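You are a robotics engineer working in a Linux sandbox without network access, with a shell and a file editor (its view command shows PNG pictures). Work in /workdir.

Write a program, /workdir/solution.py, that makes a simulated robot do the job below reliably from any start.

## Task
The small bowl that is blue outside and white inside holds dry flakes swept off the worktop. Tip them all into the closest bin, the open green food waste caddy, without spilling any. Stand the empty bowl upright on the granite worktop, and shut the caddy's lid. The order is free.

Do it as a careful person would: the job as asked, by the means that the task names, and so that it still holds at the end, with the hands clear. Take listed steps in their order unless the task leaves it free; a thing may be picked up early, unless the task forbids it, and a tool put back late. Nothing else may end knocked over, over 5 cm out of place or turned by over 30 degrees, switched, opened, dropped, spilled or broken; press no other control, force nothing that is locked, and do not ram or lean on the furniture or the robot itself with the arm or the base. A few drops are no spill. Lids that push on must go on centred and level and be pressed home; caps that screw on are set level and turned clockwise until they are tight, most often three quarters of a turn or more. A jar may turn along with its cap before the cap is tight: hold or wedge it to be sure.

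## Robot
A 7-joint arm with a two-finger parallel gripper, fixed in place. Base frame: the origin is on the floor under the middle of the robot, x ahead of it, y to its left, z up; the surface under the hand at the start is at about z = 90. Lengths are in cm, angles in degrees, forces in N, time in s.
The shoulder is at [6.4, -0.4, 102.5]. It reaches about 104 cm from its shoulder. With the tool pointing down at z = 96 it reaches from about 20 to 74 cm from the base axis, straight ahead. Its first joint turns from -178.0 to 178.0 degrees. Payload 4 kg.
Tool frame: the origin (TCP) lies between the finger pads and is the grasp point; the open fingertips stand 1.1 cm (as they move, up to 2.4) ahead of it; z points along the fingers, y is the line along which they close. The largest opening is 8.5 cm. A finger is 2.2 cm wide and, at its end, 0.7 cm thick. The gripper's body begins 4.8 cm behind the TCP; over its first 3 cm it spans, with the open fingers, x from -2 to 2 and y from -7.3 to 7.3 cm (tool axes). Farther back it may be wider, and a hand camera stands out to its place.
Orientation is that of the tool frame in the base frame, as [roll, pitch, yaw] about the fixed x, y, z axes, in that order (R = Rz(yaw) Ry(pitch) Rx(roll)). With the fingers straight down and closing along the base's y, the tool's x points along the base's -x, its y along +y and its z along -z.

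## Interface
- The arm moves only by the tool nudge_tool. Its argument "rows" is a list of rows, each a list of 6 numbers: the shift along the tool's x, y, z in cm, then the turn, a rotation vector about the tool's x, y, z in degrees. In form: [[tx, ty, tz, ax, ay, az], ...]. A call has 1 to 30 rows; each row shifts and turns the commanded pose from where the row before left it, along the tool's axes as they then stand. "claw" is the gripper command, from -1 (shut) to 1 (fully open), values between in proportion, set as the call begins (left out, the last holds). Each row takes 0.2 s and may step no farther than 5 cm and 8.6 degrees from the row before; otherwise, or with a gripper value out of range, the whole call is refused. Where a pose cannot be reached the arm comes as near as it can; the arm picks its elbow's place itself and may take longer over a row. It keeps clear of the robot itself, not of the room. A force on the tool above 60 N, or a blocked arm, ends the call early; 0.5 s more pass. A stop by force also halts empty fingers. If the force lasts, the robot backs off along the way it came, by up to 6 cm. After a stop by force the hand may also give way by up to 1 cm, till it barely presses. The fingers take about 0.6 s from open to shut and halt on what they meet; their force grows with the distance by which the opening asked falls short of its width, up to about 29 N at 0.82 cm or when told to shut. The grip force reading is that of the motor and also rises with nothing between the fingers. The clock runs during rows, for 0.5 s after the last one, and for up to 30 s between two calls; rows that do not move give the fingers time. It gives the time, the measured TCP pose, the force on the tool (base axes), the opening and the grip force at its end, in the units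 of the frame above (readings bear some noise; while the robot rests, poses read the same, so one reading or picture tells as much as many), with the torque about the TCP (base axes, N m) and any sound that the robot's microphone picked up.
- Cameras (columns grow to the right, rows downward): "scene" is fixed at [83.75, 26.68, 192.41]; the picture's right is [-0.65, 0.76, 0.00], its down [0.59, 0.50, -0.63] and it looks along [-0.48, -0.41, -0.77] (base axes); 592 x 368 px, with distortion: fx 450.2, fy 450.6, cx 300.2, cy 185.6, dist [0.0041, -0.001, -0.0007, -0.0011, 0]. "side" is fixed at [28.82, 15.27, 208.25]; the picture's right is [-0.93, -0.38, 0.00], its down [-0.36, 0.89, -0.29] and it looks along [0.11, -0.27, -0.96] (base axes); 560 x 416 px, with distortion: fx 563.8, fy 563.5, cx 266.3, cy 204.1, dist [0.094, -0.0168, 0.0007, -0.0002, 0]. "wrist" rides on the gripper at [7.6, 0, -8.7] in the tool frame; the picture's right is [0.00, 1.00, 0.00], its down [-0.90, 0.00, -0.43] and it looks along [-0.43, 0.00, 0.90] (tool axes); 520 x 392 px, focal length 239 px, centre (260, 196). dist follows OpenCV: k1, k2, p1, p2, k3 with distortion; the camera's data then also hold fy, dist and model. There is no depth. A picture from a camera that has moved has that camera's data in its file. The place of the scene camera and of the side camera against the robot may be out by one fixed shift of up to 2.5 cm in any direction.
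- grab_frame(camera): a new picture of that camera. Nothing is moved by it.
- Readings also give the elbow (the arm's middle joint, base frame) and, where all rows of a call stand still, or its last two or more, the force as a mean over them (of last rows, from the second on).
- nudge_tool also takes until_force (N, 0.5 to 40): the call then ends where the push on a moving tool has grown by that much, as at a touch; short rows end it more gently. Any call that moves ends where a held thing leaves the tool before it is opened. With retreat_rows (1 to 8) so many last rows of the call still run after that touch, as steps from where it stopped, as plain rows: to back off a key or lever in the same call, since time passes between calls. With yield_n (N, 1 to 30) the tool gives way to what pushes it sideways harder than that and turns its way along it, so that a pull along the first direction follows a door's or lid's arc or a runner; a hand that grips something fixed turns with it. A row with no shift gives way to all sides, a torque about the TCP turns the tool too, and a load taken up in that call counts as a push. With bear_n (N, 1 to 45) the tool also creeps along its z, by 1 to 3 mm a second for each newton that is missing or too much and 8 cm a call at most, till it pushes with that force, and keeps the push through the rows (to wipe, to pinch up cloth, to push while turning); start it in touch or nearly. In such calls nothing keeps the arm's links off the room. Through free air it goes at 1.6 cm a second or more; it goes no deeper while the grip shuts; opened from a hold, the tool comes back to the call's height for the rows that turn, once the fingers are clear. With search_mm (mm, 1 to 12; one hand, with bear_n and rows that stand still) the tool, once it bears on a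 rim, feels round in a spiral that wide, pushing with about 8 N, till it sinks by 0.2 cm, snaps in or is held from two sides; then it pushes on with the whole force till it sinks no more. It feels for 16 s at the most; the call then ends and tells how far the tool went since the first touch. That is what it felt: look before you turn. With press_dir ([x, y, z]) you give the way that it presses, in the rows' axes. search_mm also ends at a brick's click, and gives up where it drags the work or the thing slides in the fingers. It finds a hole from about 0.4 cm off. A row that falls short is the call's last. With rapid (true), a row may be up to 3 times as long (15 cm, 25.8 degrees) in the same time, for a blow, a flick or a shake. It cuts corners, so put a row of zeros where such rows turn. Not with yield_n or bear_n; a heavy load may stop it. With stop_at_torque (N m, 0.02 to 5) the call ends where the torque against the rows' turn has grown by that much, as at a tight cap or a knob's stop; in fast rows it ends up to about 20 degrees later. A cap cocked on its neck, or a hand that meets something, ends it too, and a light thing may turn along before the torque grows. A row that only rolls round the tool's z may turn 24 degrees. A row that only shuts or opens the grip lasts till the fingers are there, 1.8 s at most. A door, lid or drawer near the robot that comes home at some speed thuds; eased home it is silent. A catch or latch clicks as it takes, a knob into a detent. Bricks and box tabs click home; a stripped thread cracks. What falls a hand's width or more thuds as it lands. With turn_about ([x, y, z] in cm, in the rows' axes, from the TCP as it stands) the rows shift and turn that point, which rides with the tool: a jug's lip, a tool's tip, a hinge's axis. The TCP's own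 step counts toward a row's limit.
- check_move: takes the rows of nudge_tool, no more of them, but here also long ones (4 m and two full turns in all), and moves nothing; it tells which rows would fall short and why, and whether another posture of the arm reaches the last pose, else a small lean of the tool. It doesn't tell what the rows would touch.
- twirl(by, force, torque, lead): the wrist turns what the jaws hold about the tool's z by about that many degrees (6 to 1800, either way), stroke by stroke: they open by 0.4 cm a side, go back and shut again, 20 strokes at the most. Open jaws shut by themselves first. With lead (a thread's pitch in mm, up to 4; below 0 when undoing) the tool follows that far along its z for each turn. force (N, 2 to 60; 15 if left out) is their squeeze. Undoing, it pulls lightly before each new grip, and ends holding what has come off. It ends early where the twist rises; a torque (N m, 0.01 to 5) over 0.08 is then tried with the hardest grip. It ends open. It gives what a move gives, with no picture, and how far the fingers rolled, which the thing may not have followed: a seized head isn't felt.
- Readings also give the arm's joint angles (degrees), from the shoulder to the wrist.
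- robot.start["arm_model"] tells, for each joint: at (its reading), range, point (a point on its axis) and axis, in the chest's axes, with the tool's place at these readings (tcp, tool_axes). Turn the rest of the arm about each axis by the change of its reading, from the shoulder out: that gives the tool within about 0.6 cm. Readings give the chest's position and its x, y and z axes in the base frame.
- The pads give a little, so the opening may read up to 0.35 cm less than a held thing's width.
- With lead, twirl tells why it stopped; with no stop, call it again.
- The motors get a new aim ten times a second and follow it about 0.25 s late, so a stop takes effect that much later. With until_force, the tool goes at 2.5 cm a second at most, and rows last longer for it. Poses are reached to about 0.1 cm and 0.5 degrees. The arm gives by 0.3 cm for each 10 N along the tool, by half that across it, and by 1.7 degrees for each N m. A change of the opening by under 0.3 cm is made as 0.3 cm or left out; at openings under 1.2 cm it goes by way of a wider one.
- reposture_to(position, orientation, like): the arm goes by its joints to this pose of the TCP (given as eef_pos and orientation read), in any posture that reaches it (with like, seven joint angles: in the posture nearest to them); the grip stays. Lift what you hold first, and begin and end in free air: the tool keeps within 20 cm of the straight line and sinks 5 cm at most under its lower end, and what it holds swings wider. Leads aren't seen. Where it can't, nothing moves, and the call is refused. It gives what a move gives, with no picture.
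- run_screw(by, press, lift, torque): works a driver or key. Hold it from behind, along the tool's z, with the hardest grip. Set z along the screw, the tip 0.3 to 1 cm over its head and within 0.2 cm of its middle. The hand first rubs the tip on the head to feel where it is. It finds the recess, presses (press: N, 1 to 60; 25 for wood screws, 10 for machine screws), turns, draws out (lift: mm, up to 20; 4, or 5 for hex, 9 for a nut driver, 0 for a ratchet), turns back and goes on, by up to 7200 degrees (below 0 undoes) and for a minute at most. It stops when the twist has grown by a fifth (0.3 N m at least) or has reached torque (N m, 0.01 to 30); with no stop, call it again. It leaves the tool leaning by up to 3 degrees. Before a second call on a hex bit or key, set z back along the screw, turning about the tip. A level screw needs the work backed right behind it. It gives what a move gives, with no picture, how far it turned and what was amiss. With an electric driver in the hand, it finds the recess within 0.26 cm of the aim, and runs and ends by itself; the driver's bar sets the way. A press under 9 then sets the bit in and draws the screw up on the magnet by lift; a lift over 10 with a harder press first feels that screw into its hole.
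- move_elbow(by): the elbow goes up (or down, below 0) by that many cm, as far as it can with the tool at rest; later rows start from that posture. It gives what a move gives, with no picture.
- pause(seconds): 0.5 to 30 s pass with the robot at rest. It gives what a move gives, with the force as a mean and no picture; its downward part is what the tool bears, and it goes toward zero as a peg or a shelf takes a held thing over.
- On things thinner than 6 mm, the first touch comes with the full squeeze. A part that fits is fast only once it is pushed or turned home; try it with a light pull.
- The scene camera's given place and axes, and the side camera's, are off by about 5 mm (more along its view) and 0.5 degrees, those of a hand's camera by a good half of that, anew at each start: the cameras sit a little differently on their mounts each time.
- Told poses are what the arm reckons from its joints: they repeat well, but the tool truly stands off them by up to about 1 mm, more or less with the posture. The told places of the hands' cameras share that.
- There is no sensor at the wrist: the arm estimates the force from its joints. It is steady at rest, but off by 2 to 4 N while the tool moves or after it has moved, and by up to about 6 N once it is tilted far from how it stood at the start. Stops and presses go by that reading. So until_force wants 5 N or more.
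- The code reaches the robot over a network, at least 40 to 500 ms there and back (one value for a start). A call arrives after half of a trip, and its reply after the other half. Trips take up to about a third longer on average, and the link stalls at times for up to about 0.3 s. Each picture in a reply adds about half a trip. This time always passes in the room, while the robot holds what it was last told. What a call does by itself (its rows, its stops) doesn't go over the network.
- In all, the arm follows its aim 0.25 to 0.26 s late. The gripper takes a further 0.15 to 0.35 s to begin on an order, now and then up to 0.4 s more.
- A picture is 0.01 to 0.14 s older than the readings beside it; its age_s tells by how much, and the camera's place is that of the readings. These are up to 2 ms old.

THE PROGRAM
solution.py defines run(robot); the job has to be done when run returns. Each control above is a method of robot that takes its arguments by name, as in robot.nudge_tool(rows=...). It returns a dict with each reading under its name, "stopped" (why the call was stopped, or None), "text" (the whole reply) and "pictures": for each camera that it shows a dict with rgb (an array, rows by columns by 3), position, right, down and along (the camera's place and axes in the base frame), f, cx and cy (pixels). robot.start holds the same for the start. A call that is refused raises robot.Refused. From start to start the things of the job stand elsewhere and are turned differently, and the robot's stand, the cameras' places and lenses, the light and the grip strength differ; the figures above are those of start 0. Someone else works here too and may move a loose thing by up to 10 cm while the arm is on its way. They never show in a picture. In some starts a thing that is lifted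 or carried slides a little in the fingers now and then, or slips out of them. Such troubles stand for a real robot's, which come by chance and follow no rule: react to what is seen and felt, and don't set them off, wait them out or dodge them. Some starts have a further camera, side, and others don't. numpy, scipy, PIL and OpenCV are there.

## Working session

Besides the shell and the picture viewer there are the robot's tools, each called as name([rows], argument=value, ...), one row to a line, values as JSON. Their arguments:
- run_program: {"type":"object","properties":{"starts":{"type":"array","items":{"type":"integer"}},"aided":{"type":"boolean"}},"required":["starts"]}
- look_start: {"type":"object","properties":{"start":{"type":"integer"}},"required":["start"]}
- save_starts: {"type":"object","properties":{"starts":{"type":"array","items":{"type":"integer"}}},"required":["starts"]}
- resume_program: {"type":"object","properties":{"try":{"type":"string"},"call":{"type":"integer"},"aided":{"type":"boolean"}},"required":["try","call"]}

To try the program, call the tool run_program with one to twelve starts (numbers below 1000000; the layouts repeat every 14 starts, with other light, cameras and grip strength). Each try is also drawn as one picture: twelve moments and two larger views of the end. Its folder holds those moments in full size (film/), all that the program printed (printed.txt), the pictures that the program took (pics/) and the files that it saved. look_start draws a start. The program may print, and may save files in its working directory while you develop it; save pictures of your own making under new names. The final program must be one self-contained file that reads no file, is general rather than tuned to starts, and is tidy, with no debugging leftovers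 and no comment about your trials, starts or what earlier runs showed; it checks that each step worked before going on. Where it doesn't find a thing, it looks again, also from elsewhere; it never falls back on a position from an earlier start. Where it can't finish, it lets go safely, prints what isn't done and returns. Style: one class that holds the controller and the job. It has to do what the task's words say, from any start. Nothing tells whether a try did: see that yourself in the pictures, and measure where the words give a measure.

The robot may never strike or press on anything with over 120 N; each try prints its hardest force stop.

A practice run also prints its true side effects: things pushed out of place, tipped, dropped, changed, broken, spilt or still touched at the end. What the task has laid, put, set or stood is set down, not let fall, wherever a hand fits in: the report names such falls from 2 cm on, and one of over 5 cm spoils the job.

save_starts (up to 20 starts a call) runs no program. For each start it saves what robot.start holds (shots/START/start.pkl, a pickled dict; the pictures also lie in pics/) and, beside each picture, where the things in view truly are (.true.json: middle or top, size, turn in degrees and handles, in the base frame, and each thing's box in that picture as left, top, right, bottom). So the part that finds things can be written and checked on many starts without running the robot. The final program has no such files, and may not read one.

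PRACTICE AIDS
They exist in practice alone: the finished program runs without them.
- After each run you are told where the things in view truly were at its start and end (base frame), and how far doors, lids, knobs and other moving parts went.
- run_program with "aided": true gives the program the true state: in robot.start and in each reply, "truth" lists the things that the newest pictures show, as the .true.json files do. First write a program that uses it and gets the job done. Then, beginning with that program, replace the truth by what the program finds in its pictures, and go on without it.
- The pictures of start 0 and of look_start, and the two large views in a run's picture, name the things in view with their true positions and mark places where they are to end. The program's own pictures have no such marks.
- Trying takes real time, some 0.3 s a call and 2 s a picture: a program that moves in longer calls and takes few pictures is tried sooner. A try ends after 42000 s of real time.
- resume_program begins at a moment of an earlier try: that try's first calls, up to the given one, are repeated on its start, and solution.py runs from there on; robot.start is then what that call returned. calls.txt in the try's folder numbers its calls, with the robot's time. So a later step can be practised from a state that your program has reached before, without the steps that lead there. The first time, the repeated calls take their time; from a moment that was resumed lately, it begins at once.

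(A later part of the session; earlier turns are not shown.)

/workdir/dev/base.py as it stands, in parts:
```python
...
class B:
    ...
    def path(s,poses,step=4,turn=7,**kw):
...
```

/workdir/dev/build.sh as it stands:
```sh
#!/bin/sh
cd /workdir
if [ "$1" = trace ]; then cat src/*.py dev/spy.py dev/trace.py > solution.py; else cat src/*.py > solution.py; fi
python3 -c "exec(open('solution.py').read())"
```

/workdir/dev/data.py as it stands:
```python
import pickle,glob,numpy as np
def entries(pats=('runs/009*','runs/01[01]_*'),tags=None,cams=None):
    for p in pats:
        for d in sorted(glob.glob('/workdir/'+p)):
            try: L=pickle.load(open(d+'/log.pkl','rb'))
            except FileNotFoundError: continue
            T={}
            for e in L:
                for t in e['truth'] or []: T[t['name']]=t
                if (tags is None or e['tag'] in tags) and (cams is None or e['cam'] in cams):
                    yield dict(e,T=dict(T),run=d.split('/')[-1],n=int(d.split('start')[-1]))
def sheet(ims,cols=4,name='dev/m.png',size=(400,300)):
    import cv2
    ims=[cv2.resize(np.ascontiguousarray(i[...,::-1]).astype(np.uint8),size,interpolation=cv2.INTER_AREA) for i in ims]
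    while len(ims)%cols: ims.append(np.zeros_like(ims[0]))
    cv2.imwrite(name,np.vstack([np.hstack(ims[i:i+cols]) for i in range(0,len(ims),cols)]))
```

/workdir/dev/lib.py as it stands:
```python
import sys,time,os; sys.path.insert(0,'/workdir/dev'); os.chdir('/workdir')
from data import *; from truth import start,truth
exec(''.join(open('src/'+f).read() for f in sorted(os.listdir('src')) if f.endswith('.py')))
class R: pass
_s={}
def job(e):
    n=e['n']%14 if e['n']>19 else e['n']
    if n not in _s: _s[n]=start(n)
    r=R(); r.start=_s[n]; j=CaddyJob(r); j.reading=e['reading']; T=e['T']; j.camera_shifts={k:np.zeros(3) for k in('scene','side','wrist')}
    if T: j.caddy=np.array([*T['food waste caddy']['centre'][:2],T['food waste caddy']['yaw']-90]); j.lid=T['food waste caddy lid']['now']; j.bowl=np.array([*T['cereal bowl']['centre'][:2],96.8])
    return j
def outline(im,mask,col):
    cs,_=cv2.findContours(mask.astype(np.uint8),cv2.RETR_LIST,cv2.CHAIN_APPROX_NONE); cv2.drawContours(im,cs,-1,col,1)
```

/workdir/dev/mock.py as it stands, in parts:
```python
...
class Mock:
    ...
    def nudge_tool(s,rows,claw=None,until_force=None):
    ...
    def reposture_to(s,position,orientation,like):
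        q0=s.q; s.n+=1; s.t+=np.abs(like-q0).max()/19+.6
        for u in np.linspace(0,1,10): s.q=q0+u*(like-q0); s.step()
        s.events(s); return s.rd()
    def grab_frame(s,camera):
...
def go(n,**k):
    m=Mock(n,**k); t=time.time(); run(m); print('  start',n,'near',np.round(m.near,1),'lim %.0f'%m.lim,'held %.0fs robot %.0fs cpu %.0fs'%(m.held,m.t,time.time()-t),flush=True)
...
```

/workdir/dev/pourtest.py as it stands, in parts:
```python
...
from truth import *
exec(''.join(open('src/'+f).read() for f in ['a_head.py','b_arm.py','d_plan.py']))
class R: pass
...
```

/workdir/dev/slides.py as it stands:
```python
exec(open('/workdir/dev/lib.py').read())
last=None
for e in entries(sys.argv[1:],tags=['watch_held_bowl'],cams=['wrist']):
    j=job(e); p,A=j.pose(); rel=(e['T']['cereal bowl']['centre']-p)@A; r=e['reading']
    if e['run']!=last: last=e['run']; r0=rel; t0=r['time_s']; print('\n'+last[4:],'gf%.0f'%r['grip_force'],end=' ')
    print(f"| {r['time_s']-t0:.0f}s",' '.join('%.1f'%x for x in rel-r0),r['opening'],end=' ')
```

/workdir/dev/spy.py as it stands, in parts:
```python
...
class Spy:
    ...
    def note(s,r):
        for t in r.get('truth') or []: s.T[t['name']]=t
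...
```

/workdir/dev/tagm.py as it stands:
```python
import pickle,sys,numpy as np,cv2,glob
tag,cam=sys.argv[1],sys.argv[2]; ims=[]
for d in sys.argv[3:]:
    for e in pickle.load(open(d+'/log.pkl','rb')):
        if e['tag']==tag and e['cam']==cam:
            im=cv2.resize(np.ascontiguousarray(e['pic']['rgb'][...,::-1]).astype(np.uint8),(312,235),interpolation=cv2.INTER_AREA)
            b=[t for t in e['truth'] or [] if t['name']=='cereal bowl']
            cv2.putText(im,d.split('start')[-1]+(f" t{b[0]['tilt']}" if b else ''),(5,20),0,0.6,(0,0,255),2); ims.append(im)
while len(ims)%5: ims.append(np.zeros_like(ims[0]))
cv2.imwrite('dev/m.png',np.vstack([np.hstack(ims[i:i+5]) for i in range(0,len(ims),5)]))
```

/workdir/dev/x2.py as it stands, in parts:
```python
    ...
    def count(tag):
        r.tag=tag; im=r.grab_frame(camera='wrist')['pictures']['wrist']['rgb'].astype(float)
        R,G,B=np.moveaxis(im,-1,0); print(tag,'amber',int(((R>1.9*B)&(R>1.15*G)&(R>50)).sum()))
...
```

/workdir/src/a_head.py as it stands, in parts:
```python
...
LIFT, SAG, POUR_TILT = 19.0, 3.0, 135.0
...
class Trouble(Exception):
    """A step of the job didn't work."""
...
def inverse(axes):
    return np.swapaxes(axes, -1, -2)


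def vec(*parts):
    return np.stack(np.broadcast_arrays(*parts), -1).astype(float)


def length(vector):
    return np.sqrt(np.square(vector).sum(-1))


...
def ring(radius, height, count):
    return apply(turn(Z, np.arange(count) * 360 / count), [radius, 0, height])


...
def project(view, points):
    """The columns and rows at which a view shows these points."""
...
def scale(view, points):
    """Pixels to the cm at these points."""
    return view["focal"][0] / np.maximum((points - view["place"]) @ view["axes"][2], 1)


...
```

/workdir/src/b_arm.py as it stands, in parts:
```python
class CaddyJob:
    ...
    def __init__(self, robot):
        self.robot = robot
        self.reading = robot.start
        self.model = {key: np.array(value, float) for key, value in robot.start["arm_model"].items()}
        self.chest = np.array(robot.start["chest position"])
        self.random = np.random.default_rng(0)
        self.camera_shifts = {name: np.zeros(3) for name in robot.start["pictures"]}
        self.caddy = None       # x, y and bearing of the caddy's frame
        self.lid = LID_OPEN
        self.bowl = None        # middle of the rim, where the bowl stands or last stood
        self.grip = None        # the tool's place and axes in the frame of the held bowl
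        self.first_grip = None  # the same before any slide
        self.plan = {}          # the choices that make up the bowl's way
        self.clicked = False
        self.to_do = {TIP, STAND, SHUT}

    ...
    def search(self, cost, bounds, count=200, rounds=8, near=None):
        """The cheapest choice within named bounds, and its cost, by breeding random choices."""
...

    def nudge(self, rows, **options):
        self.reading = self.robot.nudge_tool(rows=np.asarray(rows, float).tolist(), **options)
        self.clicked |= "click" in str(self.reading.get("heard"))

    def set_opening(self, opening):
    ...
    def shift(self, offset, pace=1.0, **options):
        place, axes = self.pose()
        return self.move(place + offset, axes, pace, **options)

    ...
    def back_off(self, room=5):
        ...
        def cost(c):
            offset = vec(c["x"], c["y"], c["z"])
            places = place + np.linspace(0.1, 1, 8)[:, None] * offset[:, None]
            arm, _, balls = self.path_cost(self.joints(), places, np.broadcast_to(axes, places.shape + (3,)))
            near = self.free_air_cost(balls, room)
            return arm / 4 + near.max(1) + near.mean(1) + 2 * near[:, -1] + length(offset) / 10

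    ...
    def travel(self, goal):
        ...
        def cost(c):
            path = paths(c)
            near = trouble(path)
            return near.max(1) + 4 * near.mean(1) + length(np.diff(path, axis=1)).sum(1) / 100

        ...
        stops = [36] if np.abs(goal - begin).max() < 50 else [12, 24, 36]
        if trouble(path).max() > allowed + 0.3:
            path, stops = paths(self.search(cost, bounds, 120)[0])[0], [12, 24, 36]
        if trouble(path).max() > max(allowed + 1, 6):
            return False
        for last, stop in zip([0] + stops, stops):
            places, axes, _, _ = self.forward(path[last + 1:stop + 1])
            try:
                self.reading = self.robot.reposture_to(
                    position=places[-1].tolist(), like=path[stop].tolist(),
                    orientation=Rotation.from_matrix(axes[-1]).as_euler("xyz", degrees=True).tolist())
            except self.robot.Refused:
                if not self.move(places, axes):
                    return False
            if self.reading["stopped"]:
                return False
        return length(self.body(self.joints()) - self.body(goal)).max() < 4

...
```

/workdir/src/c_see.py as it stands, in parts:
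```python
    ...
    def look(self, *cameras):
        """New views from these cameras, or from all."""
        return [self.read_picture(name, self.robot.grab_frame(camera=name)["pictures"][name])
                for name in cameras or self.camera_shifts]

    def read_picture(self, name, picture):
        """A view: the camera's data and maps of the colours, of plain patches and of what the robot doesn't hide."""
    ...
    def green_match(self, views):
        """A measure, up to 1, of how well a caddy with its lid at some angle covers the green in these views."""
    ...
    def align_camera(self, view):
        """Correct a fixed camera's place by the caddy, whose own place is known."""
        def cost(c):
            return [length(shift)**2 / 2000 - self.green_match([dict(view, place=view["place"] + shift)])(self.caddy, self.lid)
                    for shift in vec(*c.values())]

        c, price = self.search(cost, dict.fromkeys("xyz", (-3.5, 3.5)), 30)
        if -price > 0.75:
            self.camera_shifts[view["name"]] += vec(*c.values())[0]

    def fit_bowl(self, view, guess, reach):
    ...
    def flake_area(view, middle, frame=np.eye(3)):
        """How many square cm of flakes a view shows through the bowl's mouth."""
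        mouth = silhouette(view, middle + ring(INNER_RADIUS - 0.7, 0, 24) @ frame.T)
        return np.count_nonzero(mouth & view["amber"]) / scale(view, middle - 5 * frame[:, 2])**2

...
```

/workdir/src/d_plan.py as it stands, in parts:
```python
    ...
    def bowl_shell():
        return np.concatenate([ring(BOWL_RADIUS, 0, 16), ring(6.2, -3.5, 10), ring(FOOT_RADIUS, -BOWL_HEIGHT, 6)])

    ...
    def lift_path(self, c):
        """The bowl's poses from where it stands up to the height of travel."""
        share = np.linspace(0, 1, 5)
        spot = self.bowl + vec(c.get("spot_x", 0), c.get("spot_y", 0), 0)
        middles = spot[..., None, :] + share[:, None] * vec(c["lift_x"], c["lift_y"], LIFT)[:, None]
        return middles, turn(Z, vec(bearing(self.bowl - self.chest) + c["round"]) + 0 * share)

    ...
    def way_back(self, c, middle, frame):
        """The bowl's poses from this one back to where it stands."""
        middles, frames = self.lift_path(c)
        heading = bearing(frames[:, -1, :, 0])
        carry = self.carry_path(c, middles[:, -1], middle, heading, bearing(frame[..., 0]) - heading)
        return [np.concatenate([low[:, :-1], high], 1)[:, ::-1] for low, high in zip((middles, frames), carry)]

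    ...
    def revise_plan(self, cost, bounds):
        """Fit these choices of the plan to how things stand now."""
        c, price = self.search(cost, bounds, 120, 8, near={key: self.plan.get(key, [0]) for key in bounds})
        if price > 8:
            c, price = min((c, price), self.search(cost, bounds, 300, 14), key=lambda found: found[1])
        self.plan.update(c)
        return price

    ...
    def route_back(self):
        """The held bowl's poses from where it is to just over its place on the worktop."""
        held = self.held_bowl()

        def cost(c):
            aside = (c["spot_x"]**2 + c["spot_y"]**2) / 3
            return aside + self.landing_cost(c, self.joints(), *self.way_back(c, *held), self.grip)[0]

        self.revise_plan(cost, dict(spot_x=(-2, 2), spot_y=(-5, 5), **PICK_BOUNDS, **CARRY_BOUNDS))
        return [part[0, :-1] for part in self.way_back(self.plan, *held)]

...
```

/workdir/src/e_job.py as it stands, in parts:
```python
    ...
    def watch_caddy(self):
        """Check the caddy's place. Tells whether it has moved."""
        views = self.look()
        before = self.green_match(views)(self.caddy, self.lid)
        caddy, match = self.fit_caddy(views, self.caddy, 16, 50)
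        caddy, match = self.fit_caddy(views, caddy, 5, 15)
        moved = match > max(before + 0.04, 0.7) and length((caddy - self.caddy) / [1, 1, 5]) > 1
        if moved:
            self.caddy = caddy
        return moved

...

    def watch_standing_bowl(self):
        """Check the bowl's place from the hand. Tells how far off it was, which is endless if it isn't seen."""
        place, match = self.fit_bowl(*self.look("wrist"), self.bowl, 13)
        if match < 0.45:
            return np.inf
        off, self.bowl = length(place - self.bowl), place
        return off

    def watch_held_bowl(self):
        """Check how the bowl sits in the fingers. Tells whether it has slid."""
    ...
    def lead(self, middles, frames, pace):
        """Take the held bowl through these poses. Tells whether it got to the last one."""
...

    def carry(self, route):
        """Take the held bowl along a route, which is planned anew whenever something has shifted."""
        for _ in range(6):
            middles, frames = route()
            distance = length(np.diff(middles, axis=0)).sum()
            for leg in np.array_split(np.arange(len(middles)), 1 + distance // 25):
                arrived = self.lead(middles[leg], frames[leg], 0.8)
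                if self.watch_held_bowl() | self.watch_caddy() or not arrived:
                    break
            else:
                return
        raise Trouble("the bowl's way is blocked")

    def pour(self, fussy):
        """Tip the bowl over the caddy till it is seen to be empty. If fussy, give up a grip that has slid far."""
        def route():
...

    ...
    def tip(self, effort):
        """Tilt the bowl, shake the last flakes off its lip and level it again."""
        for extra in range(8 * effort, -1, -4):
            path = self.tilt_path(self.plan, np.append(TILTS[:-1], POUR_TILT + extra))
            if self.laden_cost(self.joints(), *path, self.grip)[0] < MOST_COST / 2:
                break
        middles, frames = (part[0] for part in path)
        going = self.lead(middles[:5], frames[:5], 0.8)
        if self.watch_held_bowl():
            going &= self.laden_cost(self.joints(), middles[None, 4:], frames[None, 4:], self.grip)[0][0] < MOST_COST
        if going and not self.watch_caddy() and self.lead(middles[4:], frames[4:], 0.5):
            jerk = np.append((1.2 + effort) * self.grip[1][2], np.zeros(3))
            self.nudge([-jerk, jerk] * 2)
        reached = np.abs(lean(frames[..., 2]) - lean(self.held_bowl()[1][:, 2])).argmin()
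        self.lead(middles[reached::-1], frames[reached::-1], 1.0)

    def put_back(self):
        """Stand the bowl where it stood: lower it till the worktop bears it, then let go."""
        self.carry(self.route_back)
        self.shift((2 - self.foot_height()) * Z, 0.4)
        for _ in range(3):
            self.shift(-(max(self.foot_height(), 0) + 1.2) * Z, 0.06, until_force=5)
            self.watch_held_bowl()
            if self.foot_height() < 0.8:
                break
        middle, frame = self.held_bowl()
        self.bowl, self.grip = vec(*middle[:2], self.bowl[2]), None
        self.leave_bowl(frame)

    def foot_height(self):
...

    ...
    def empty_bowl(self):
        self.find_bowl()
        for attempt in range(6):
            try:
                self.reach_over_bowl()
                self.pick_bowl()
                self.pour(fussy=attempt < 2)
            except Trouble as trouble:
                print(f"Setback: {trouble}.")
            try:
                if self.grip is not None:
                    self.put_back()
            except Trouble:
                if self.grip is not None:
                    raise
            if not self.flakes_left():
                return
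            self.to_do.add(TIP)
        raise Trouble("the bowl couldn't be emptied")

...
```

```bash
cd /workdir && cp -r src src_v1 && python3 - <<'EOF'
import re
def sub(f,a,b):
    s=open(f).read(); assert s.count(a)==1,(f,a,s.count(a)); open(f,'w').write(s.replace(a,b))
B,C,D,E=['src/'+x for x in('b_arm.py','c_see.py','d_plan.py','e_job.py')]
sub(B,'''        self.caddy = None       # x, y''','''        self.views = {}         # what the cameras have shown since the last move
        self.caddy = None       # x, y''')
sub(B,'''    def nudge(self, rows, **options):
        self.reading = self.robot.nudge_tool(rows=np.asarray(rows, float).tolist(), **options)
        self.clicked |= "click" in str(self.reading.get("heard"))
''','''    def note(self, reading):
        self.reading, self.views = reading, {}
        self.clicked |= "click" in str(reading.get("heard"))

    def nudge(self, rows, **options):
        self.note(self.robot.nudge_tool(rows=np.asarray(rows, float).tolist(), **options))
''')
sub(B,'''                self.reading = self.robot.reposture_to(
                    position=places[-1].tolist(), like=path[stop].tolist(),
                    orientation=Rotation.from_matrix(axes[-1]).as_euler("xyz", degrees=True).tolist())
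''','''                self.note(self.robot.reposture_to(
                    position=places[-1].tolist(), like=path[stop].tolist(),
                    orientation=Rotation.from_matrix(axes[-1]).as_euler("xyz", degrees=True).tolist()))
''')
sub(C,'''        """New views from these cameras, or from all."""
        return [self.read_picture(name, self.robot.grab_frame(camera=name)["pictures"][name])
                for name in cameras or self.camera_shifts]
''','''        """The present views from these cameras, or from all."""
        cameras = cameras or self.camera_shifts
        for name in cameras:
            if name not in self.views:
                self.views[name] = self.read_picture(name, self.robot.grab_frame(camera=name)["pictures"][name])
        return [self.views[name] for name in cameras]
''')
sub(C,'''            self.camera_shifts[view["name"]] += vec(*c.values())[0]
''','''            view["place"] += vec(*c.values())[0]
            self.camera_shifts[view["name"]] += vec(*c.values())[0]
''')
sub(D,'''        """Fit these choices of the plan to how things stand now."""
        c, price = self.search(cost, bounds, 120, 8, near={key: self.plan.get(key, [0]) for key in bounds})
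''','''        """Fit these choices of the plan to how things stand now, unless they still suit."""
        c = {key: self.plan.get(key, np.zeros(1)) for key in bounds}
        price = cost(c)[0]
        if price > 3:
            c, price = self.search(cost, bounds, 120, 8, near=c)
''')
sub(D,'''        """The held bowl's poses from where it is to just over its place on the worktop."""''','''        """The held bowl's poses from where it is to where it comes down to the worktop."""''')
sub(D,'''        return [part[0, :-1] for part in self.way_back(self.plan, *held)]''','''        return [part[0, :-4] for part in self.way_back(self.plan, *held)]''')
sub(E,'''        views = self.look()
        before = self.green_match(views)(self.caddy, self.lid)
''','''        glance = self.green_match(self.look("wrist", "scene"))
        if np.argmax([glance(self.caddy + step, self.lid) for step in (0, *ring(3, 0, 6), 20 * Z, -20 * Z)]) == 0:
            return False
        views = self.look()
        before = self.green_match(views)(self.caddy, self.lid)
''')
sub(E,'''        """Take the held bowl along a route, which is planned anew whenever something has shifted."""
        for _ in range(6):
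            middles, frames = route()
            distance = length(np.diff(middles, axis=0)).sum()
            for leg in np.array_split(np.arange(len(middles)), 1 + distance // 25):
                arrived = self.lead(middles[leg], frames[leg], 0.8)
''','''        """Take the held bowl along a route, which is revised whenever something has shifted."""
        for _ in range(6):
            middles, frames = route()
            distance = length(np.diff(middles[:, None] + self.bowl_shell() @ inverse(frames), axis=0)).mean(1).sum()
            if distance < 4:
                return
            for leg in np.array_split(np.arange(len(middles)), 1 + distance // 35):
                arrived = self.lead(middles[leg], frames[leg], 0.9)
''')
sub(E,'''self.lead(middles[:5], frames[:5], 0.8)''','''self.lead(middles[:5], frames[:5], 0.9)''')
sub(E,'''if going and not self.watch_caddy() and self.lead(middles[4:], frames[4:], 0.5):''','''if going and self.lead(middles[4:], frames[4:], 0.6):''')
sub(E,'''frames[reached::-1], 1.0)''','''frames[reached::-1], 1.1)''')
sub(E,'''        self.carry(self.route_back)
        self.shift((2 - self.foot_height()) * Z, 0.4)
        for _ in range(3):
            self.shift(-(max(self.foot_height(), 0) + 1.2) * Z, 0.06, until_force=5)
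            self.watch_held_bowl()
            if self.foot_height() < 0.8:
                break
''','''        if self.foot_height() > LIFT / 2:
            self.carry(self.route_back)
        middles, frames = self.lift_path(self.plan)
        self.lead(middles[:, :2].mean(1), frames[:, 0], 0.7)
        for _ in range(3):
            self.shift(-(max(self.foot_height(), 0) + 1.2) * Z, 0.07, until_force=5)
            self.watch_held_bowl()
            if self.foot_height() < 0.8:
                break
        if self.foot_height() > 2:
            raise Trouble("the bowl doesn't come down to the worktop")
''')
sub(E,'''                self.pour(fussy=attempt < 2)
            except Trouble as trouble:
                print(f"Setback: {trouble}.")
            try:
                if self.grip is not None:
                    self.put_back()
            except Trouble:
                if self.grip is not None:
                    raise
''','''                self.pour(fussy=attempt < 2)
                self.put_back()
            except Trouble as trouble:
                print(f"Setback: {trouble}.")
                if self.grip is not None:
                    self.put_back()
''')
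EOF
export OMP_NUM_THREADS=1 OPENBLAS_NUM_THREADS=1; (python3 dev/mock.py 0 1 2 3 4 5 6 > /tmp/a.txt 2>&1 &  python3 dev/mock.py 7 8 9 10 11 12 13 > /tmp/b.txt 2>&1; wait); cat /tmp/a.txt /tmp/b.txt
```

```text
   SHORT [ 43.  13.  59.  45. -24. 117.  45.]
The job is done.
  start 0 near [4.4 3.7] lim 0 held 30s robot 76s cpu 19s
The job is done.
  start 1 near [3.3 3. ] lim 13 held 28s robot 73s cpu 13s
The job is done.
  start 2 near [5.5 4.1] lim 11 held 29s robot 74s cpu 18s
The job is done.
  start 3 near [3.8 3.1] lim 0 held 35s robot 80s cpu 16s
The job is done.
  start 4 near [5.5 3. ] lim 2 held 33s robot 80s cpu 27s
The job is done.
  start 5 near [3.8 3.8] lim 14 held 29s robot 73s cpu 16s
The job is done.
  start 6 near [3.8 3. ] lim 1 held 35s robot 82s cpu 27s
The job is done.
  start 7 near [3.7 3.9] lim 2 held 31s robot 76s cpu 19s
The job is done.
  start 8 near [4.6 4.3] lim 13 held 28s robot 74s cpu 19s
   SHORT [ -11.   18.    4.   32.   13.  117. -121.]
The job is done.
  start 9 near [4.9 4.7] lim 0 held 30s robot 78s cpu 17s
   SHORT [ 12.  17.  19.  34.   5. 117.  87.]
The job is done.
  start 10 near [5.3 3. ] lim 0 held 30s robot 84s cpu 16s
The job is done.
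  start 11 near [3.3 3.4] lim 5 held 29s robot 73s cpu 17s
The job is done.
  start 12 near [4.4 3.3] lim 9 held 30s robot 72s cpu 21s
The job is done.
  start 13 near [5.1 3.2] lim 0 held 33s robot 76s cpu 24s
```

```bash
cd /workdir && export OMP_NUM_THREADS=1 OPENBLAS_NUM_THREADS=1; python3 - <<'EOF'
import sys; sys.argv=['x']
exec(open('/workdir/dev/mock.py').read())
import traceback
old=Mock.step
def st(s):
    l=s.lim; r=old(s)
    if s.lim<l and s.lim<8: print('   lim %.0f'%s.lim,s.q.round(),[f.name for f in traceback.extract_stack()][-7:-2])
    return r
Mock.step=st
for n in (0,3,7): go(n)
EOF
```

```text
   lim 5 [  43.   36.   88.   61.  -40.  112. -153.] ['face', 'back_off', 'shift', 'move', 'nudge']
   lim 4 [  42.   37.   87.   58.  -40.  113. -154.] ['face', 'back_off', 'shift', 'move', 'nudge']
   lim 1 [ 44.  14.  59.  49. -23. 116.  46.] ['press_lid_home', 'back_off', 'shift', 'move', 'nudge']
   lim 0 [ 43.  13.  59.  45. -24. 117.  45.] ['press_lid_home', 'back_off', 'shift', 'move', 'nudge']
   SHORT [ 43.  13.  59.  45. -24. 117.  45.]
The job is done.
  start 0 near [4.4 3.7] lim 0 held 30s robot 76s cpu 21s
   lim 7 [-17.  21. -22.  36.   0. 110. -26.] ['press_lid_home', 'back_off', 'shift', 'move', 'nudge']
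   lim 2 [-16.  21. -22.  31.   1. 115. -27.] ['press_lid_home', 'back_off', 'shift', 'move', 'nudge']
   lim 0 [-15.  22. -22.  28.   1. 117. -27.] ['press_lid_home', 'back_off', 'shift', 'move', 'nudge']
The job is done.
  start 3 near [3.8 3.1] lim 0 held 35s robot 80s cpu 18s
   lim 6 [ -9.  23. -18.  30.  22. 111.  56.] ['press_lid_home', 'back_off', 'shift', 'move', 'nudge']
   lim 3 [ -8.  23. -18.  27.  23. 114.  57.] ['press_lid_home', 'back_off', 'shift', 'move', 'nudge']
The job is done.
  start 7 near [5.  4.4] lim 3 held 29s robot 75s cpu 20s
```

```bash
cd /workdir && sed -i 's#return arm / 4 + near.max(1)#return arm / 2 + near.max(1)#' src/b_arm.py && sed -i 's/room=14/room=12/' src/e_job.py && dev/build.sh trace
```

```text
(no output)
```

run_program(starts=[103,101,105,113,114,115,116,117,118,119,120,121], aided=true)

```text
start 103: the program ran to its end; ended at 116 s after 77 calls; force stops 0; side effects: none; picture: runs/018_start103/film.png
truly, at the start (base frame, cm): cereal bowl middle [64.1, -26.2, 93.4], turned 12.0 degrees; food waste caddy middle [64.7, -1.7, 99.4], turned 69.0 degrees; island worktop top [102.0, 28.0, 90.0], turned -90.0 degrees; food waste caddy lid middle [52.6, 3.0, 117.9], turned to 108.0 degrees (shut 0.0, open 108.0); food waste caddy handle middle [56.0, 1.7, 105.3], turned to -94.0 degrees (shut -94.0, open 94.0)
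truly, at the end (base frame, cm): cereal bowl middle [64.4, -25.9, 93.4], turned -5.0 degrees; food waste caddy middle [64.7, -1.7, 99.4], turned 69.0 degrees; island worktop top [102.0, 28.0, 90.0], turned -90.0 degrees; food waste caddy lid middle [64.8, -1.7, 109.5], turned to -0.0 degrees (shut 0.0, open 108.0); food waste caddy handle middle [56.0, 1.7, 105.3], turned to -94.0 degrees (shut -94.0, open 94.0)
truly, parts that move: food waste caddy lid turns from 0 (shut) to 108 (open) degrees: 108 at the start, -0 to 108 on the way, -0 at the end; food waste caddy handle turns from -94 (shut) to 94 (open) degrees: -94 at the start, -94 to -94 on the way, -94 at the end; dial turns from 0 (shut) to 355 (open) degrees: 0 at the start, 0 to 0 on the way, 0 at the end; kitchen scale tare button slides from 0 (shut) to 2 (open) mm: -0 at the start, -0 to -0 on the way, -0 at the end; peeler swivel turns from -30 (shut) to 30 (open) degrees: 18.7 at the start, 18.7 to 18.7 on the way, 18.7 at the end

start 101: the program ran to its end; ended at 140 s after 81 calls; force stops 0; side effects: none; picture: runs/018_start101/film.png
truly, at the start (base frame, cm): cereal bowl middle [53.9, -48.4, 93.4], turned -102.0 degrees; food waste caddy middle [62.6, -5.7, 99.4], turned -166.0 degrees; food waste caddy lid middle [65.8, -18.3, 117.9], turned to 108.0 degrees (shut 0.0, open 108.0); food waste caddy handle middle [64.9, -14.8, 105.3], turned to -94.0 degrees (shut -94.0, open 94.0); tall glass middle [72.5, -30.0, 97.5], turned -90.0 degrees; tall glass middle [80.5, -19.0, 97.5], turned -90.0 degrees; top island storage unit drawer middle [65.2, -27.0, 78.0], slid to 0.0 (shut 0.0, open 47.5)
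truly, at the end (base frame, cm): cereal bowl middle [53.0, -48.4, 93.4], turned -110.0 degrees; food waste caddy middle [62.6, -5.7, 99.4], turned -166.0 degrees; food waste caddy lid middle [62.6, -5.6, 109.5], turned to -0.0 degrees (shut 0.0, open 108.0); food waste caddy handle middle [64.9, -14.8, 105.3], turned to -94.0 degrees (shut -94.0, open 94.0)
truly, parts that move: food waste caddy lid turns from 0 (shut) to 108 (open) degrees: 108 at the start, -0 to 108 on the way, -0 at the end; food waste caddy handle turns from -94 (shut) to 94 (open) degrees: -94 at the start, -94 to -94 on the way, -94 at the end; top island storage unit drawer slides from 0 (shut) to 475 (open) mm: 0 at the start, 0 to 0 on the way, 0 at the end; dial turns from 0 (shut) to 355 (open) degrees: 0 at the start, 0 to 0 on the way, 0 at the end; kitchen scale tare button slides from 0 (shut) to 2 (open) mm: -0 at the start, -0 to -0 on the way, -0 at the end

start 105: the program ran to its end; ended at 129 s after 72 calls; force stops 0; side effects: none; picture: runs/018_start105/film.png
truly, at the start (base frame, cm): cereal bowl middle [64.4, -39.0, 93.4], turned 4.0 degrees; food waste caddy middle [65.0, -10.1, 99.4], turned 3.0 degrees; island worktop top [102.0, 18.0, 90.0], turned -90.0 degrees; food waste caddy lid middle [64.2, 2.9, 117.9], turned to 108.0 degrees (shut 0.0, open 108.0); food waste caddy handle middle [64.5, -0.8, 105.3], turned to -94.0 degrees (shut -94.0, open 94.0); tall glass middle [85.4, -29.0, 97.5], turned -90.0 degrees; tall glass middle [77.4, -40.0, 97.5], turned -90.0 degrees
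truly, at the end (base frame, cm): cereal bowl middle [65.5, -39.0, 93.4], turned 0.0 degrees; food waste caddy middle [65.0, -10.1, 99.4], turned 3.0 degrees; island worktop top [102.0, 18.0, 90.0], turned -90.0 degrees; food waste caddy lid middle [65.0, -10.2, 109.5], turned to -0.0 degrees (shut 0.0, open 108.0); food waste caddy handle middle [64.4, -0.7, 105.3], turned to -94.0 degrees (shut -94.0, open 94.0)
truly, parts that move: food waste caddy lid turns from 0 (shut) to 108 (open) degrees: 108 at the start, -0 to 108 on the way, -0 at the end; food waste caddy handle turns from -94 (shut) to 94 (open) degrees: -94 at the start, -94 to -94 on the way, -94 at the end; dial turns from 0 (shut) to 355 (open) degrees: 0 at the start, 0 to 0 on the way, 0 at the end; top island storage unit drawer slides from 0 (shut) to 475 (open) mm: 0 at the start, 0 to 0 on the way, 0 at the end; kitchen scale tare button slides from 0 (shut) to 2 (open) mm: -0 at the start, -0 to -0 on the way, -0 at the end

start 113: the program ran to its end; ended at 97 s after 70 calls; force stops 0; side effects: none; picture: runs/018_start113/film.png
truly, at the start (base frame, cm): cereal bowl middle [67.0, -45.4, 93.4], turned 37.0 degrees; food waste caddy middle [70.2, -18.2, 99.4], turned 110.0 degrees; island worktop top [107.0, 23.0, 90.0], turned -90.0 degrees; food waste caddy lid middle [57.9, -22.6, 117.9], turned to 108.0 degrees (shut 0.0, open 108.0); food waste caddy handle middle [61.4, -21.3, 105.3], turned to -94.0 degrees (shut -94.0, open 94.0)
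truly, at the end (base frame, cm): cereal bowl middle [66.8, -45.6, 93.4], turned 39.0 degrees; food waste caddy middle [70.2, -18.2, 99.4], turned 110.0 degrees; island worktop top [107.0, 23.0, 90.0], turned -90.0 degrees; food waste caddy lid middle [70.3, -18.2, 109.5], turned to -0.0 degrees (shut 0.0, open 108.0); food waste caddy handle middle [61.4, -21.3, 105.3], turned to -94.0 degrees (shut -94.0, open 94.0)
truly, parts that move: food waste caddy lid turns from 0 (shut) to 108 (open) degrees: 108 at the start, -0 to 108 on the way, -0 at the end; food waste caddy handle turns from -94 (shut) to 94 (open) degrees: -94 at the start, -94 to -94 on the way, -94 at the end; dial turns from 0 (shut) to 355 (open) degrees: 0 at the start, 0 to 0 on the way, 0 at the end; top island storage unit drawer slides from 0 (shut) to 475 (open) mm: 0 at the start, 0 to 0 on the way, 0 at the end; kitchen scale tare button slides from 0 (shut) to 2 (open) mm: -0 at the start, -0 to -0 on the way, -0 at the end; second island storage unit drawer slides from 0 (shut) to 475 (open) mm: 0 at the start, 0 to 0 on the way, 0 at the end

start 114: the program ran to its end; ended at 125 s after 77 calls; force stops 0; side effects: none; picture: runs/018_start114/film.png
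truly, at the start (base frame, cm): cereal bowl middle [61.6, -40.3, 93.4], turned 110.0 degrees; food waste caddy middle [59.5, -9.2, 99.4], turned 81.0 degrees; food waste caddy lid middle [46.6, -7.2, 117.9], turned to 108.0 degrees (shut 0.0, open 108.0); food waste caddy handle middle [50.3, -7.7, 105.3], turned to -94.0 degrees (shut -94.0, open 94.0)
truly, at the end (base frame, cm): cereal bowl middle [61.4, -40.2, 93.4], turned 113.0 degrees; food waste caddy middle [59.5, -9.2, 99.4], turned 81.0 degrees; food waste caddy lid middle [59.6, -9.2, 109.5], turned to -0.0 degrees (shut 0.0, open 108.0); food waste caddy handle middle [50.3, -7.7, 105.3], turned to -94.0 degrees (shut -94.0, open 94.0)
truly, parts that move: food waste caddy lid turns from 0 (shut) to 108 (open) degrees: 108 at the start, -0 to 108 on the way, -0 at the end; food waste caddy handle turns from -94 (shut) to 94 (open) degrees: -94 at the start, -94 to -94 on the way, -94 at the end; dial turns from 0 (shut) to 355 (open) degrees: 0 at the start, 0 to 0 on the way, 0 at the end; top island storage unit drawer slides from 0 (shut) to 475 (open) mm: 0 at the start, 0 to 0 on the way, 0 at the end; kitchen scale tare button slides from 0 (shut) to 2 (open) mm: -0 at the start, -0 to -0 on the way, -0 at the end; second island storage unit drawer slides from 0 (shut) to 475 (open) mm: 0 at the start, 0 to 0 on the way, 0 at the end

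start 115: the program ran to its end; ended at 109 s after 77 calls; force stops 0; side effects: none; picture: runs/018_start115/film.png
truly, at the start (base frame, cm): cereal bowl middle [53.9, -48.4, 93.4], turned -102.0 degrees; food waste caddy middle [62.6, -5.7, 99.4], turned -166.0 degrees; food waste caddy lid middle [65.8, -18.3, 117.9], turned to 108.0 degrees (shut 0.0, open 108.0); food waste caddy handle middle [64.9, -14.8, 105.3], turned to -94.0 degrees (shut -94.0, open 94.0); tall glass middle [72.5, -30.0, 97.5], turned -90.0 degrees; tall glass middle [80.5, -19.0, 97.5], turned -90.0 degrees; top island storage unit drawer middle [65.2, -27.0, 78.0], slid to 0.0 (shut 0.0, open 47.5)
truly, at the end (base frame, cm): cereal bowl middle [53.6, -48.4, 93.4], turned -96.0 degrees; food waste caddy middle [62.6, -5.7, 99.4], turned -166.0 degrees; island worktop top [97.0, 28.0, 90.0], turned -90.0 degrees; food waste caddy lid middle [62.6, -5.6, 109.5], turned to -0.0 degrees (shut 0.0, open 108.0); food waste caddy handle middle [64.9, -14.8, 105.3], turned to -94.0 degrees (shut -94.0, open 94.0)
truly, parts that move: food waste caddy lid turns from 0 (shut) to 108 (open) degrees: 108 at the start, -0 to 108 on the way, -0 at the end; food waste caddy handle turns from -94 (shut) to 94 (open) degrees: -94 at the start, -94 to -94 on the way, -94 at the end; top island storage unit drawer slides from 0 (shut) to 475 (open) mm: 0 at the start, 0 to 0 on the way, 0 at the end; dial turns from 0 (shut) to 355 (open) degrees: 0 at the start, 0 to 0 on the way, 0 at the end; kitchen scale tare button slides from 0 (shut) to 2 (open) mm: -0 at the start, -0 to -0 on the way, -0 at the end

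start 116: the program ran to its end; ended at 137 s after 76 calls; force stops 0; side effects: none; picture: runs/018_start116/film.png
truly, at the start (base frame, cm): cereal bowl middle [66.9, -33.7, 93.4], turned -36.0 degrees; food waste caddy middle [63.0, 12.9, 99.4], turned -11.0 degrees; island worktop top [107.0, 23.0, 90.0], turned -90.0 degrees; food waste caddy lid middle [65.5, 25.7, 117.9], turned to 108.0 degrees (shut 0.0, open 108.0); food waste caddy handle middle [64.8, 22.1, 105.3], turned to -94.0 degrees (shut -94.0, open 94.0)
truly, at the end (base frame, cm): cereal bowl middle [67.4, -33.7, 93.4], turned -35.0 degrees; food waste caddy middle [63.0, 12.9, 99.4], turned -11.0 degrees; island worktop top [107.0, 23.0, 90.0], turned -90.0 degrees; food waste caddy lid middle [63.0, 12.8, 109.5], turned to -0.0 degrees (shut 0.0, open 108.0); food waste caddy handle middle [64.8, 22.1, 105.3], turned to -94.0 degrees (shut -94.0, open 94.0)
truly, parts that move: food waste caddy lid turns from 0 (shut) to 108 (open) degrees: 108 at the start, -0 to 108 on the way, -0 at the end; food waste caddy handle turns from -94 (shut) to 94 (open) degrees: -94 at the start, -94 to -94 on the way, -94 at the end; top island storage unit drawer slides from 0 (shut) to 475 (open) mm: 0 at the start, 0 to 0 on the way, 0 at the end; dial turns from 0 (shut) to 355 (open) degrees: 0 at the start, 0 to 0 on the way, 0 at the end; second island storage unit drawer slides from 0 (shut) to 475 (open) mm: 0 at the start, 0 to 0 on the way, 0 at the end

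start 117: the program ran to its end; ended at 104 s after 69 calls; force stops 0; side effects: none; picture: runs/018_start117/film.png
truly, at the start (base frame, cm): cereal bowl middle [64.1, -26.2, 93.4], turned 12.0 degrees; food waste caddy middle [64.7, -1.7, 99.4], turned 69.0 degrees; island worktop top [102.0, 28.0, 90.0], turned -90.0 degrees; food waste caddy lid middle [52.6, 3.0, 117.9], turned to 108.0 degrees (shut 0.0, open 108.0); food waste caddy handle middle [56.0, 1.7, 105.3], turned to -94.0 degrees (shut -94.0, open 94.0)
truly, at the end (base frame, cm): cereal bowl middle [63.7, -26.6, 93.4], turned 10.0 degrees; food waste caddy middle [64.7, -1.7, 99.4], turned 69.0 degrees; island worktop top [102.0, 28.0, 90.0], turned -90.0 degrees; food waste caddy lid middle [64.8, -1.7, 109.5], turned to -0.0 degrees (shut 0.0, open 108.0); food waste caddy handle middle [56.0, 1.7, 105.3], turned to -94.0 degrees (shut -94.0, open 94.0)
truly, parts that move: food waste caddy lid turns from 0 (shut) to 108 (open) degrees: 108 at the start, -0 to 108 on the way, -0 at the end; food waste caddy handle turns from -94 (shut) to 94 (open) degrees: -94 at the start, -94 to -94 on the way, -94 at the end; dial turns from 0 (shut) to 355 (open) degrees: 0 at the start, 0 to 0 on the way, 0 at the end; top island storage unit drawer slides from 0 (shut) to 475 (open) mm: 0 at the start, 0 to 0 on the way, 0 at the end; kitchen scale tare button slides from 0 (shut) to 2 (open) mm: -0 at the start, -0 to -0 on the way, -0 at the end; peeler swivel turns from -30 (shut) to 30 (open) degrees: 18.7 at the start, 18.7 to 18.7 on the way, 18.7 at the end

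start 118: the program ran to its end; ended at 142 s after 83 calls; force stops 0; side effects: none; picture: runs/018_start118/film.png
truly, at the start (base frame, cm): cereal bowl middle [70.7, -50.5, 93.4], turned 158.0 degrees; food waste caddy middle [56.8, 10.6, 99.4], turned -156.0 degrees; island worktop top [102.0, 23.0, 90.0], turned -90.0 degrees; food waste caddy lid middle [62.1, -1.3, 117.9], turned to 108.0 degrees (shut 0.0, open 108.0); food waste caddy handle middle [60.6, 2.0, 105.3], turned to -94.0 degrees (shut -94.0, open 94.0)
truly, at the end (base frame, cm): cereal bowl middle [70.0, -50.5, 93.4], turned 160.0 degrees; food waste caddy middle [56.8, 10.6, 99.4], turned -156.0 degrees; island worktop top [102.0, 23.0, 90.0], turned -90.0 degrees; food waste caddy lid middle [56.7, 10.7, 109.5], turned to -0.0 degrees (shut 0.0, open 108.0); food waste caddy handle middle [60.6, 2.0, 105.3], turned to -94.0 degrees (shut -94.0, open 94.0)
truly, parts that move: food waste caddy lid turns from 0 (shut) to 108 (open) degrees: 108 at the start, -0 to 108 on the way, -0 at the end; food waste caddy handle turns from -94 (shut) to 94 (open) degrees: -94 at the start, -94 to -94 on the way, -94 at the end; dial turns from 0 (shut) to 355 (open) degrees: 0 at the start, 0 to 0 on the way, 0 at the end; top island storage unit drawer slides from 0 (shut) to 475 (open) mm: 0 at the start, 0 to 0 on the way, 0 at the end; kitchen scale tare button slides from 0 (shut) to 2 (open) mm: -0 at the start, -0 to -0 on the way, -0 at the end; second island storage unit drawer slides from 0 (shut) to 475 (open) mm: 0 at the start, 0 to 0 on the way, 0 at the end

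start 119: the program ran to its end; ended at 123 s after 70 calls; force stops 0; side effects: none; picture: runs/018_start119/film.png
truly, at the start (base frame, cm): cereal bowl middle [64.4, -39.0, 93.4], turned 4.0 degrees; food waste caddy middle [65.0, -10.1, 99.4], turned 3.0 degrees; island worktop top [102.0, 18.0, 90.0], turned -90.0 degrees; food waste caddy lid middle [64.2, 2.9, 117.9], turned to 108.0 degrees (shut 0.0, open 108.0); food waste caddy handle middle [64.5, -0.8, 105.3], turned to -94.0 degrees (shut -94.0, open 94.0); tall glass middle [85.4, -29.0, 97.5], turned -90.0 degrees; tall glass middle [77.4, -40.0, 97.5], turned -90.0 degrees
truly, at the end (base frame, cm): cereal bowl middle [63.9, -39.2, 93.4], turned 5.0 degrees; food waste caddy middle [65.0, -10.1, 99.4], turned 3.0 degrees; island worktop top [102.0, 18.0, 90.0], turned -90.0 degrees; food waste caddy lid middle [65.0, -10.2, 109.5], turned to -0.0 degrees (shut 0.0, open 108.0); food waste caddy handle middle [64.5, -0.8, 105.3], turned to -94.0 degrees (shut -94.0, open 94.0)
truly, parts that move: food waste caddy lid turns from 0 (shut) to 108 (open) degrees: 108 at the start, -0 to 108 on the way, -0 at the end; food waste caddy handle turns from -94 (shut) to 94 (open) degrees: -94 at the start, -94 to -94 on the way, -94 at the end; dial turns from 0 (shut) to 355 (open) degrees: 0 at the start, 0 to 0 on the way, 0 at the end; top island storage unit drawer slides from 0 (shut) to 475 (open) mm: 0 at the start, 0 to 0 on the way, 0 at the end; kitchen scale tare button slides from 0 (shut) to 2 (open) mm: -0 at the start, -0 to -0 on the way, -0 at the end

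start 120: the program ran to its end; ended at 102 s after 70 calls; force stops 0; side effects: none; picture: runs/018_start120/film.png
truly, at the start (base frame, cm): cereal bowl middle [66.5, -49.9, 93.4], turned -107.0 degrees; food waste caddy middle [63.7, -16.2, 99.4], turned 78.0 degrees; island worktop top [102.0, 23.0, 90.0], turned -90.0 degrees; food waste caddy lid middle [51.0, -13.5, 117.9], turned to 108.0 degrees (shut 0.0, open 108.0); food waste caddy handle middle [54.6, -14.2, 105.3], turned to -94.0 degrees (shut -94.0, open 94.0)
truly, at the end (base frame, cm): cereal bowl middle [65.2, -50.4, 93.4], turned -90.0 degrees; food waste caddy middle [63.7, -16.2, 99.4], turned 78.0 degrees; island worktop top [102.0, 23.0, 90.0], turned -90.0 degrees; food waste caddy lid middle [63.8, -16.2, 109.5], turned to -0.0 degrees (shut 0.0, open 108.0); food waste caddy handle middle [54.6, -14.2, 105.3], turned to -94.0 degrees (shut -94.0, open 94.0)
truly, parts that move: food waste caddy lid turns from 0 (shut) to 108 (open) degrees: 108 at the start, -0 to 108 on the way, -0 at the end; food waste caddy handle turns from -94 (shut) to 94 (open) degrees: -94 at the start, -94 to -94 on the way, -94 at the end; dial turns from 0 (shut) to 355 (open) degrees: 0 at the start, 0 to 0 on the way, 0 at the end; kitchen scale tare button slides from 0 (shut) to 2 (open) mm: -0 at the start, -0 to -0 on the way, -0 at the end; top island storage unit drawer slides from 0 (shut) to 475 (open) mm: 0 at the start, 0 to 0 on the way, 0 at the end; peeler swivel turns from -30 (shut) to 30 (open) degrees: 18.7 at the start, 18.7 to 18.7 on the way, 18.7 at the end

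start 121: the program ran to its end; ended at 132 s after 72 calls; force stops 0; side effects: none; picture: runs/018_start121/film.png
truly, at the start (base frame, cm): cereal bowl middle [63.5, -49.9, 93.4], turned 61.0 degrees; food waste caddy middle [56.5, -22.6, 99.4], turned -21.0 degrees; food waste caddy lid middle [61.3, -10.5, 117.9], turned to 108.0 degrees (shut 0.0, open 108.0); food waste caddy handle middle [59.9, -13.9, 105.3], turned to -94.0 degrees (shut -94.0, open 94.0)
truly, at the end (base frame, cm): cereal bowl middle [62.4, -50.3, 93.4], turned 64.0 degrees; food waste caddy middle [56.5, -22.6, 99.4], turned -21.0 degrees; island worktop top [102.0, 18.0, 90.0], turned -90.0 degrees; food waste caddy lid middle [56.5, -22.7, 109.5], turned to -0.0 degrees (shut 0.0, open 108.0); food waste caddy handle middle [59.9, -13.9, 105.3], turned to -94.0 degrees (shut -94.0, open 94.0)
truly, parts that move: food waste caddy lid turns from 0 (shut) to 108 (open) degrees: 108 at the start, -0 to 108 on the way, -0 at the end; food waste caddy handle turns from -94 (shut) to 94 (open) degrees: -94 at the start, -94 to -94 on the way, -94 at the end; dial turns from 0 (shut) to 355 (open) degrees: 0 at the start, 0 to 0 on the way, 0 at the end; top island storage unit drawer slides from 0 (shut) to 475 (open) mm: 0 at the start, 0 to 0 on the way, 0 at the end; kitchen scale tare button slides from 0 (shut) to 2 (open) mm: -0 at the start, -0 to -0 on the way, -0 at the end; second island storage unit drawer slides from 0 (shut) to 475 (open) mm: 0 at the start, 0 to 0 on the way, 0 at the end
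```

```bash
cd /workdir; export OMP_NUM_THREADS=1 OPENBLAS_NUM_THREADS=1; grep -H -E "Setback|Giving|Not done|job is done|REFUSED|leant|thud" runs/018*/printed.txt | cut -c1-200; python3 dev/slides.py 'runs/018*'; python3 dev/tagm.py flakes_left wrist runs/018* 2>/dev/null || echo none
```

```text
runs/018_start101/printed.txt:The job is done.
runs/018_start103/printed.txt:The job is done.
runs/018_start105/printed.txt:The job is done.
runs/018_start113/printed.txt:The job is done.
runs/018_start114/printed.txt:The job is done.
runs/018_start115/printed.txt:The job is done.
runs/018_start116/printed.txt:The job is done.
runs/018_start117/printed.txt:The job is done.
runs/018_start118/printed.txt:The job is done.
runs/018_start119/printed.txt:The job is done.
runs/018_start120/printed.txt:The job is done.
runs/018_start121/printed.txt:The job is done.

start101 gf36 | 0s 0.0 0.0 0.0 1.25 | 4s 0.3 0.0 0.2 1.25 | 8s 0.3 -0.0 0.2 1.25 | 13s 0.2 -0.0 0.2 1.25 | 25s 0.2 0.0 0.3 1.2 | 28s 0.2 -0.1 0.4 1.2 | 31s 0.1 -0.2 0.6 1.08 | 35s 0.1 -0.1 0.5 1.08 | 40s 0.1 -0.1 0.7 1.04 | 47s -0.1 -0.2 0.9 0.92 
start103 gf22 | 0s 0.0 0.0 0.0 1.28 | 3s 0.2 0.0 -0.1 1.24 | 7s 0.3 0.1 -0.1 1.2 | 12s 0.4 0.3 -0.0 1.12 | 24s 0.4 0.3 0.3 1.08 | 27s 0.3 0.3 0.2 1.08 | 31s 0.5 0.3 0.2 1.08 | 36s 0.4 0.3 0.2 1.08 
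start105 gf25 | 0s 0.0 0.0 0.0 1.24 | 6s -0.1 -0.1 -0.0 1.24 | 11s 0.4 -0.3 -0.2 1.16 | 24s -0.1 -0.2 0.4 1.04 | 29s -0.0 -0.2 0.3 1.04 | 36s 0.0 -0.1 0.3 1.04 
start113 gf26 | 0s 0.0 0.0 0.0 1.28 | 4s 0.1 -0.1 -0.0 1.28 | 7s 0.3 -0.1 -0.1 1.2 | 19s 0.2 -0.3 0.3 1.09 | 22s 0.3 -0.3 0.2 1.09 | 29s 0.3 -0.2 0.2 1.09 
start114 gf22 | 0s 0.0 0.0 0.0 1.25 | 5s 0.0 0.0 0.0 1.25 | 9s 0.0 0.0 -0.0 1.25 | 21s 0.1 0.1 -0.1 1.25 | 26s 0.1 0.0 -0.1 1.25 | 32s 0.0 0.0 -0.0 1.25 
start115 gf30 | 0s 0.0 0.0 0.0 1.02 | 3s -0.2 0.0 0.3 0.93 | 6s -0.3 0.1 0.2 0.93 | 9s -0.2 -0.0 0.2 0.93 | 21s -0.4 0.7 0.9 0.38 | 24s -0.4 0.6 1.1 0.38 | 27s -0.3 0.7 1.0 0.38 | 33s -0.3 0.5 1.1 0.32 
start116 gf37 | 0s 0.0 0.0 0.0 1.28 | 4s 0.0 0.0 0.0 1.28 | 7s 0.0 0.1 -0.0 1.28 | 12s 0.0 -0.0 0.1 1.28 | 24s 0.3 0.3 -0.2 1.24 | 27s 0.3 0.1 -0.1 1.24 | 31s 0.5 0.1 -0.3 1.24 | 37s 0.3 0.3 -0.2 1.24 
start117 gf32 | 0s 0.0 0.0 0.0 1.17 | 4s -0.2 0.1 0.0 1.11 | 8s -0.7 0.4 1.1 0.51 | 21s -0.6 0.6 1.2 0.51 | 24s -0.6 0.6 1.2 0.51 | 30s -0.7 0.5 1.4 0.51 
start118 gf34 | 0s 0.0 0.0 0.0 1.2 | 6s -0.0 0.1 0.1 1.2 | 11s -0.1 0.1 0.1 1.2 | 16s 0.1 0.1 0.1 1.2 | 28s 0.0 -0.0 0.1 1.2 | 31s 0.1 0.1 0.0 1.2 | 35s 0.0 0.1 0.1 1.2 | 40s 0.1 0.0 0.0 1.2 | 47s 0.0 0.1 0.0 1.2 
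start119 gf21 | 0s 0.0 0.0 0.0 1.24 | 5s 0.0 -0.2 -0.1 1.24 | 10s 0.2 -0.2 0.1 1.24 | 23s 0.2 -0.1 0.7 1.21 | 28s 0.2 -0.0 0.6 1.21 | 35s 0.4 -0.1 0.3 1.21 
start120 gf28 | 0s 0.0 0.0 0.0 1.27 | 3s 0.0 0.0 0.1 1.27 | 7s 0.2 -0.1 -0.1 1.24 | 18s 0.2 -0.2 -0.1 1.24 | 22s 0.3 -0.2 -0.1 1.24 | 28s 0.2 -0.2 -0.1 1.21 
start121 gf41 | 0s 0.0 0.0 0.0 1.08 | 5s -0.1 0.0 0.3 1.03 | 11s -0.2 0.1 0.5 0.99 | 24s -0.4 0.8 1.8 0.44 | 29s -0.5 0.8 1.8 0.44 | 37s -0.3 0.7 1.6 0.44 none
```

```bash
cd /workdir && cat > dev/endm.py <<'EOF'
exec(open('/workdir/dev/lib.py').read())
last={}
for e in entries(sys.argv[1:],tags=['watch_standing_bowl'],cams=['wrist']): last[e['run']]=e
ims=[]
for k,e in last.items():
    j=job(e); v=j.read_picture('wrist',e['pic']); c=project(v,j.bowl); r=int(scale(v,j.bowl)*9.5)
    im=cv2.getRectSubPix(np.ascontiguousarray(e['pic']['rgb']).astype(np.uint8),(2*r,2*r),tuple(c)); im=cv2.resize(im,(200,200),interpolation=cv2.INTER_CUBIC)
    cv2.putText(im,f"{e['n']} {j.flake_area(v,j.bowl):.2f}",(3,15),0,0.5,(255,0,0),2); ims.append(im)
sheet(ims,7,size=(200,200))
EOF
export OMP_NUM_THREADS=1; python3 dev/endm.py 'runs/016*' 'runs/017*' 'runs/018*'
```

```text
(no output)
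```

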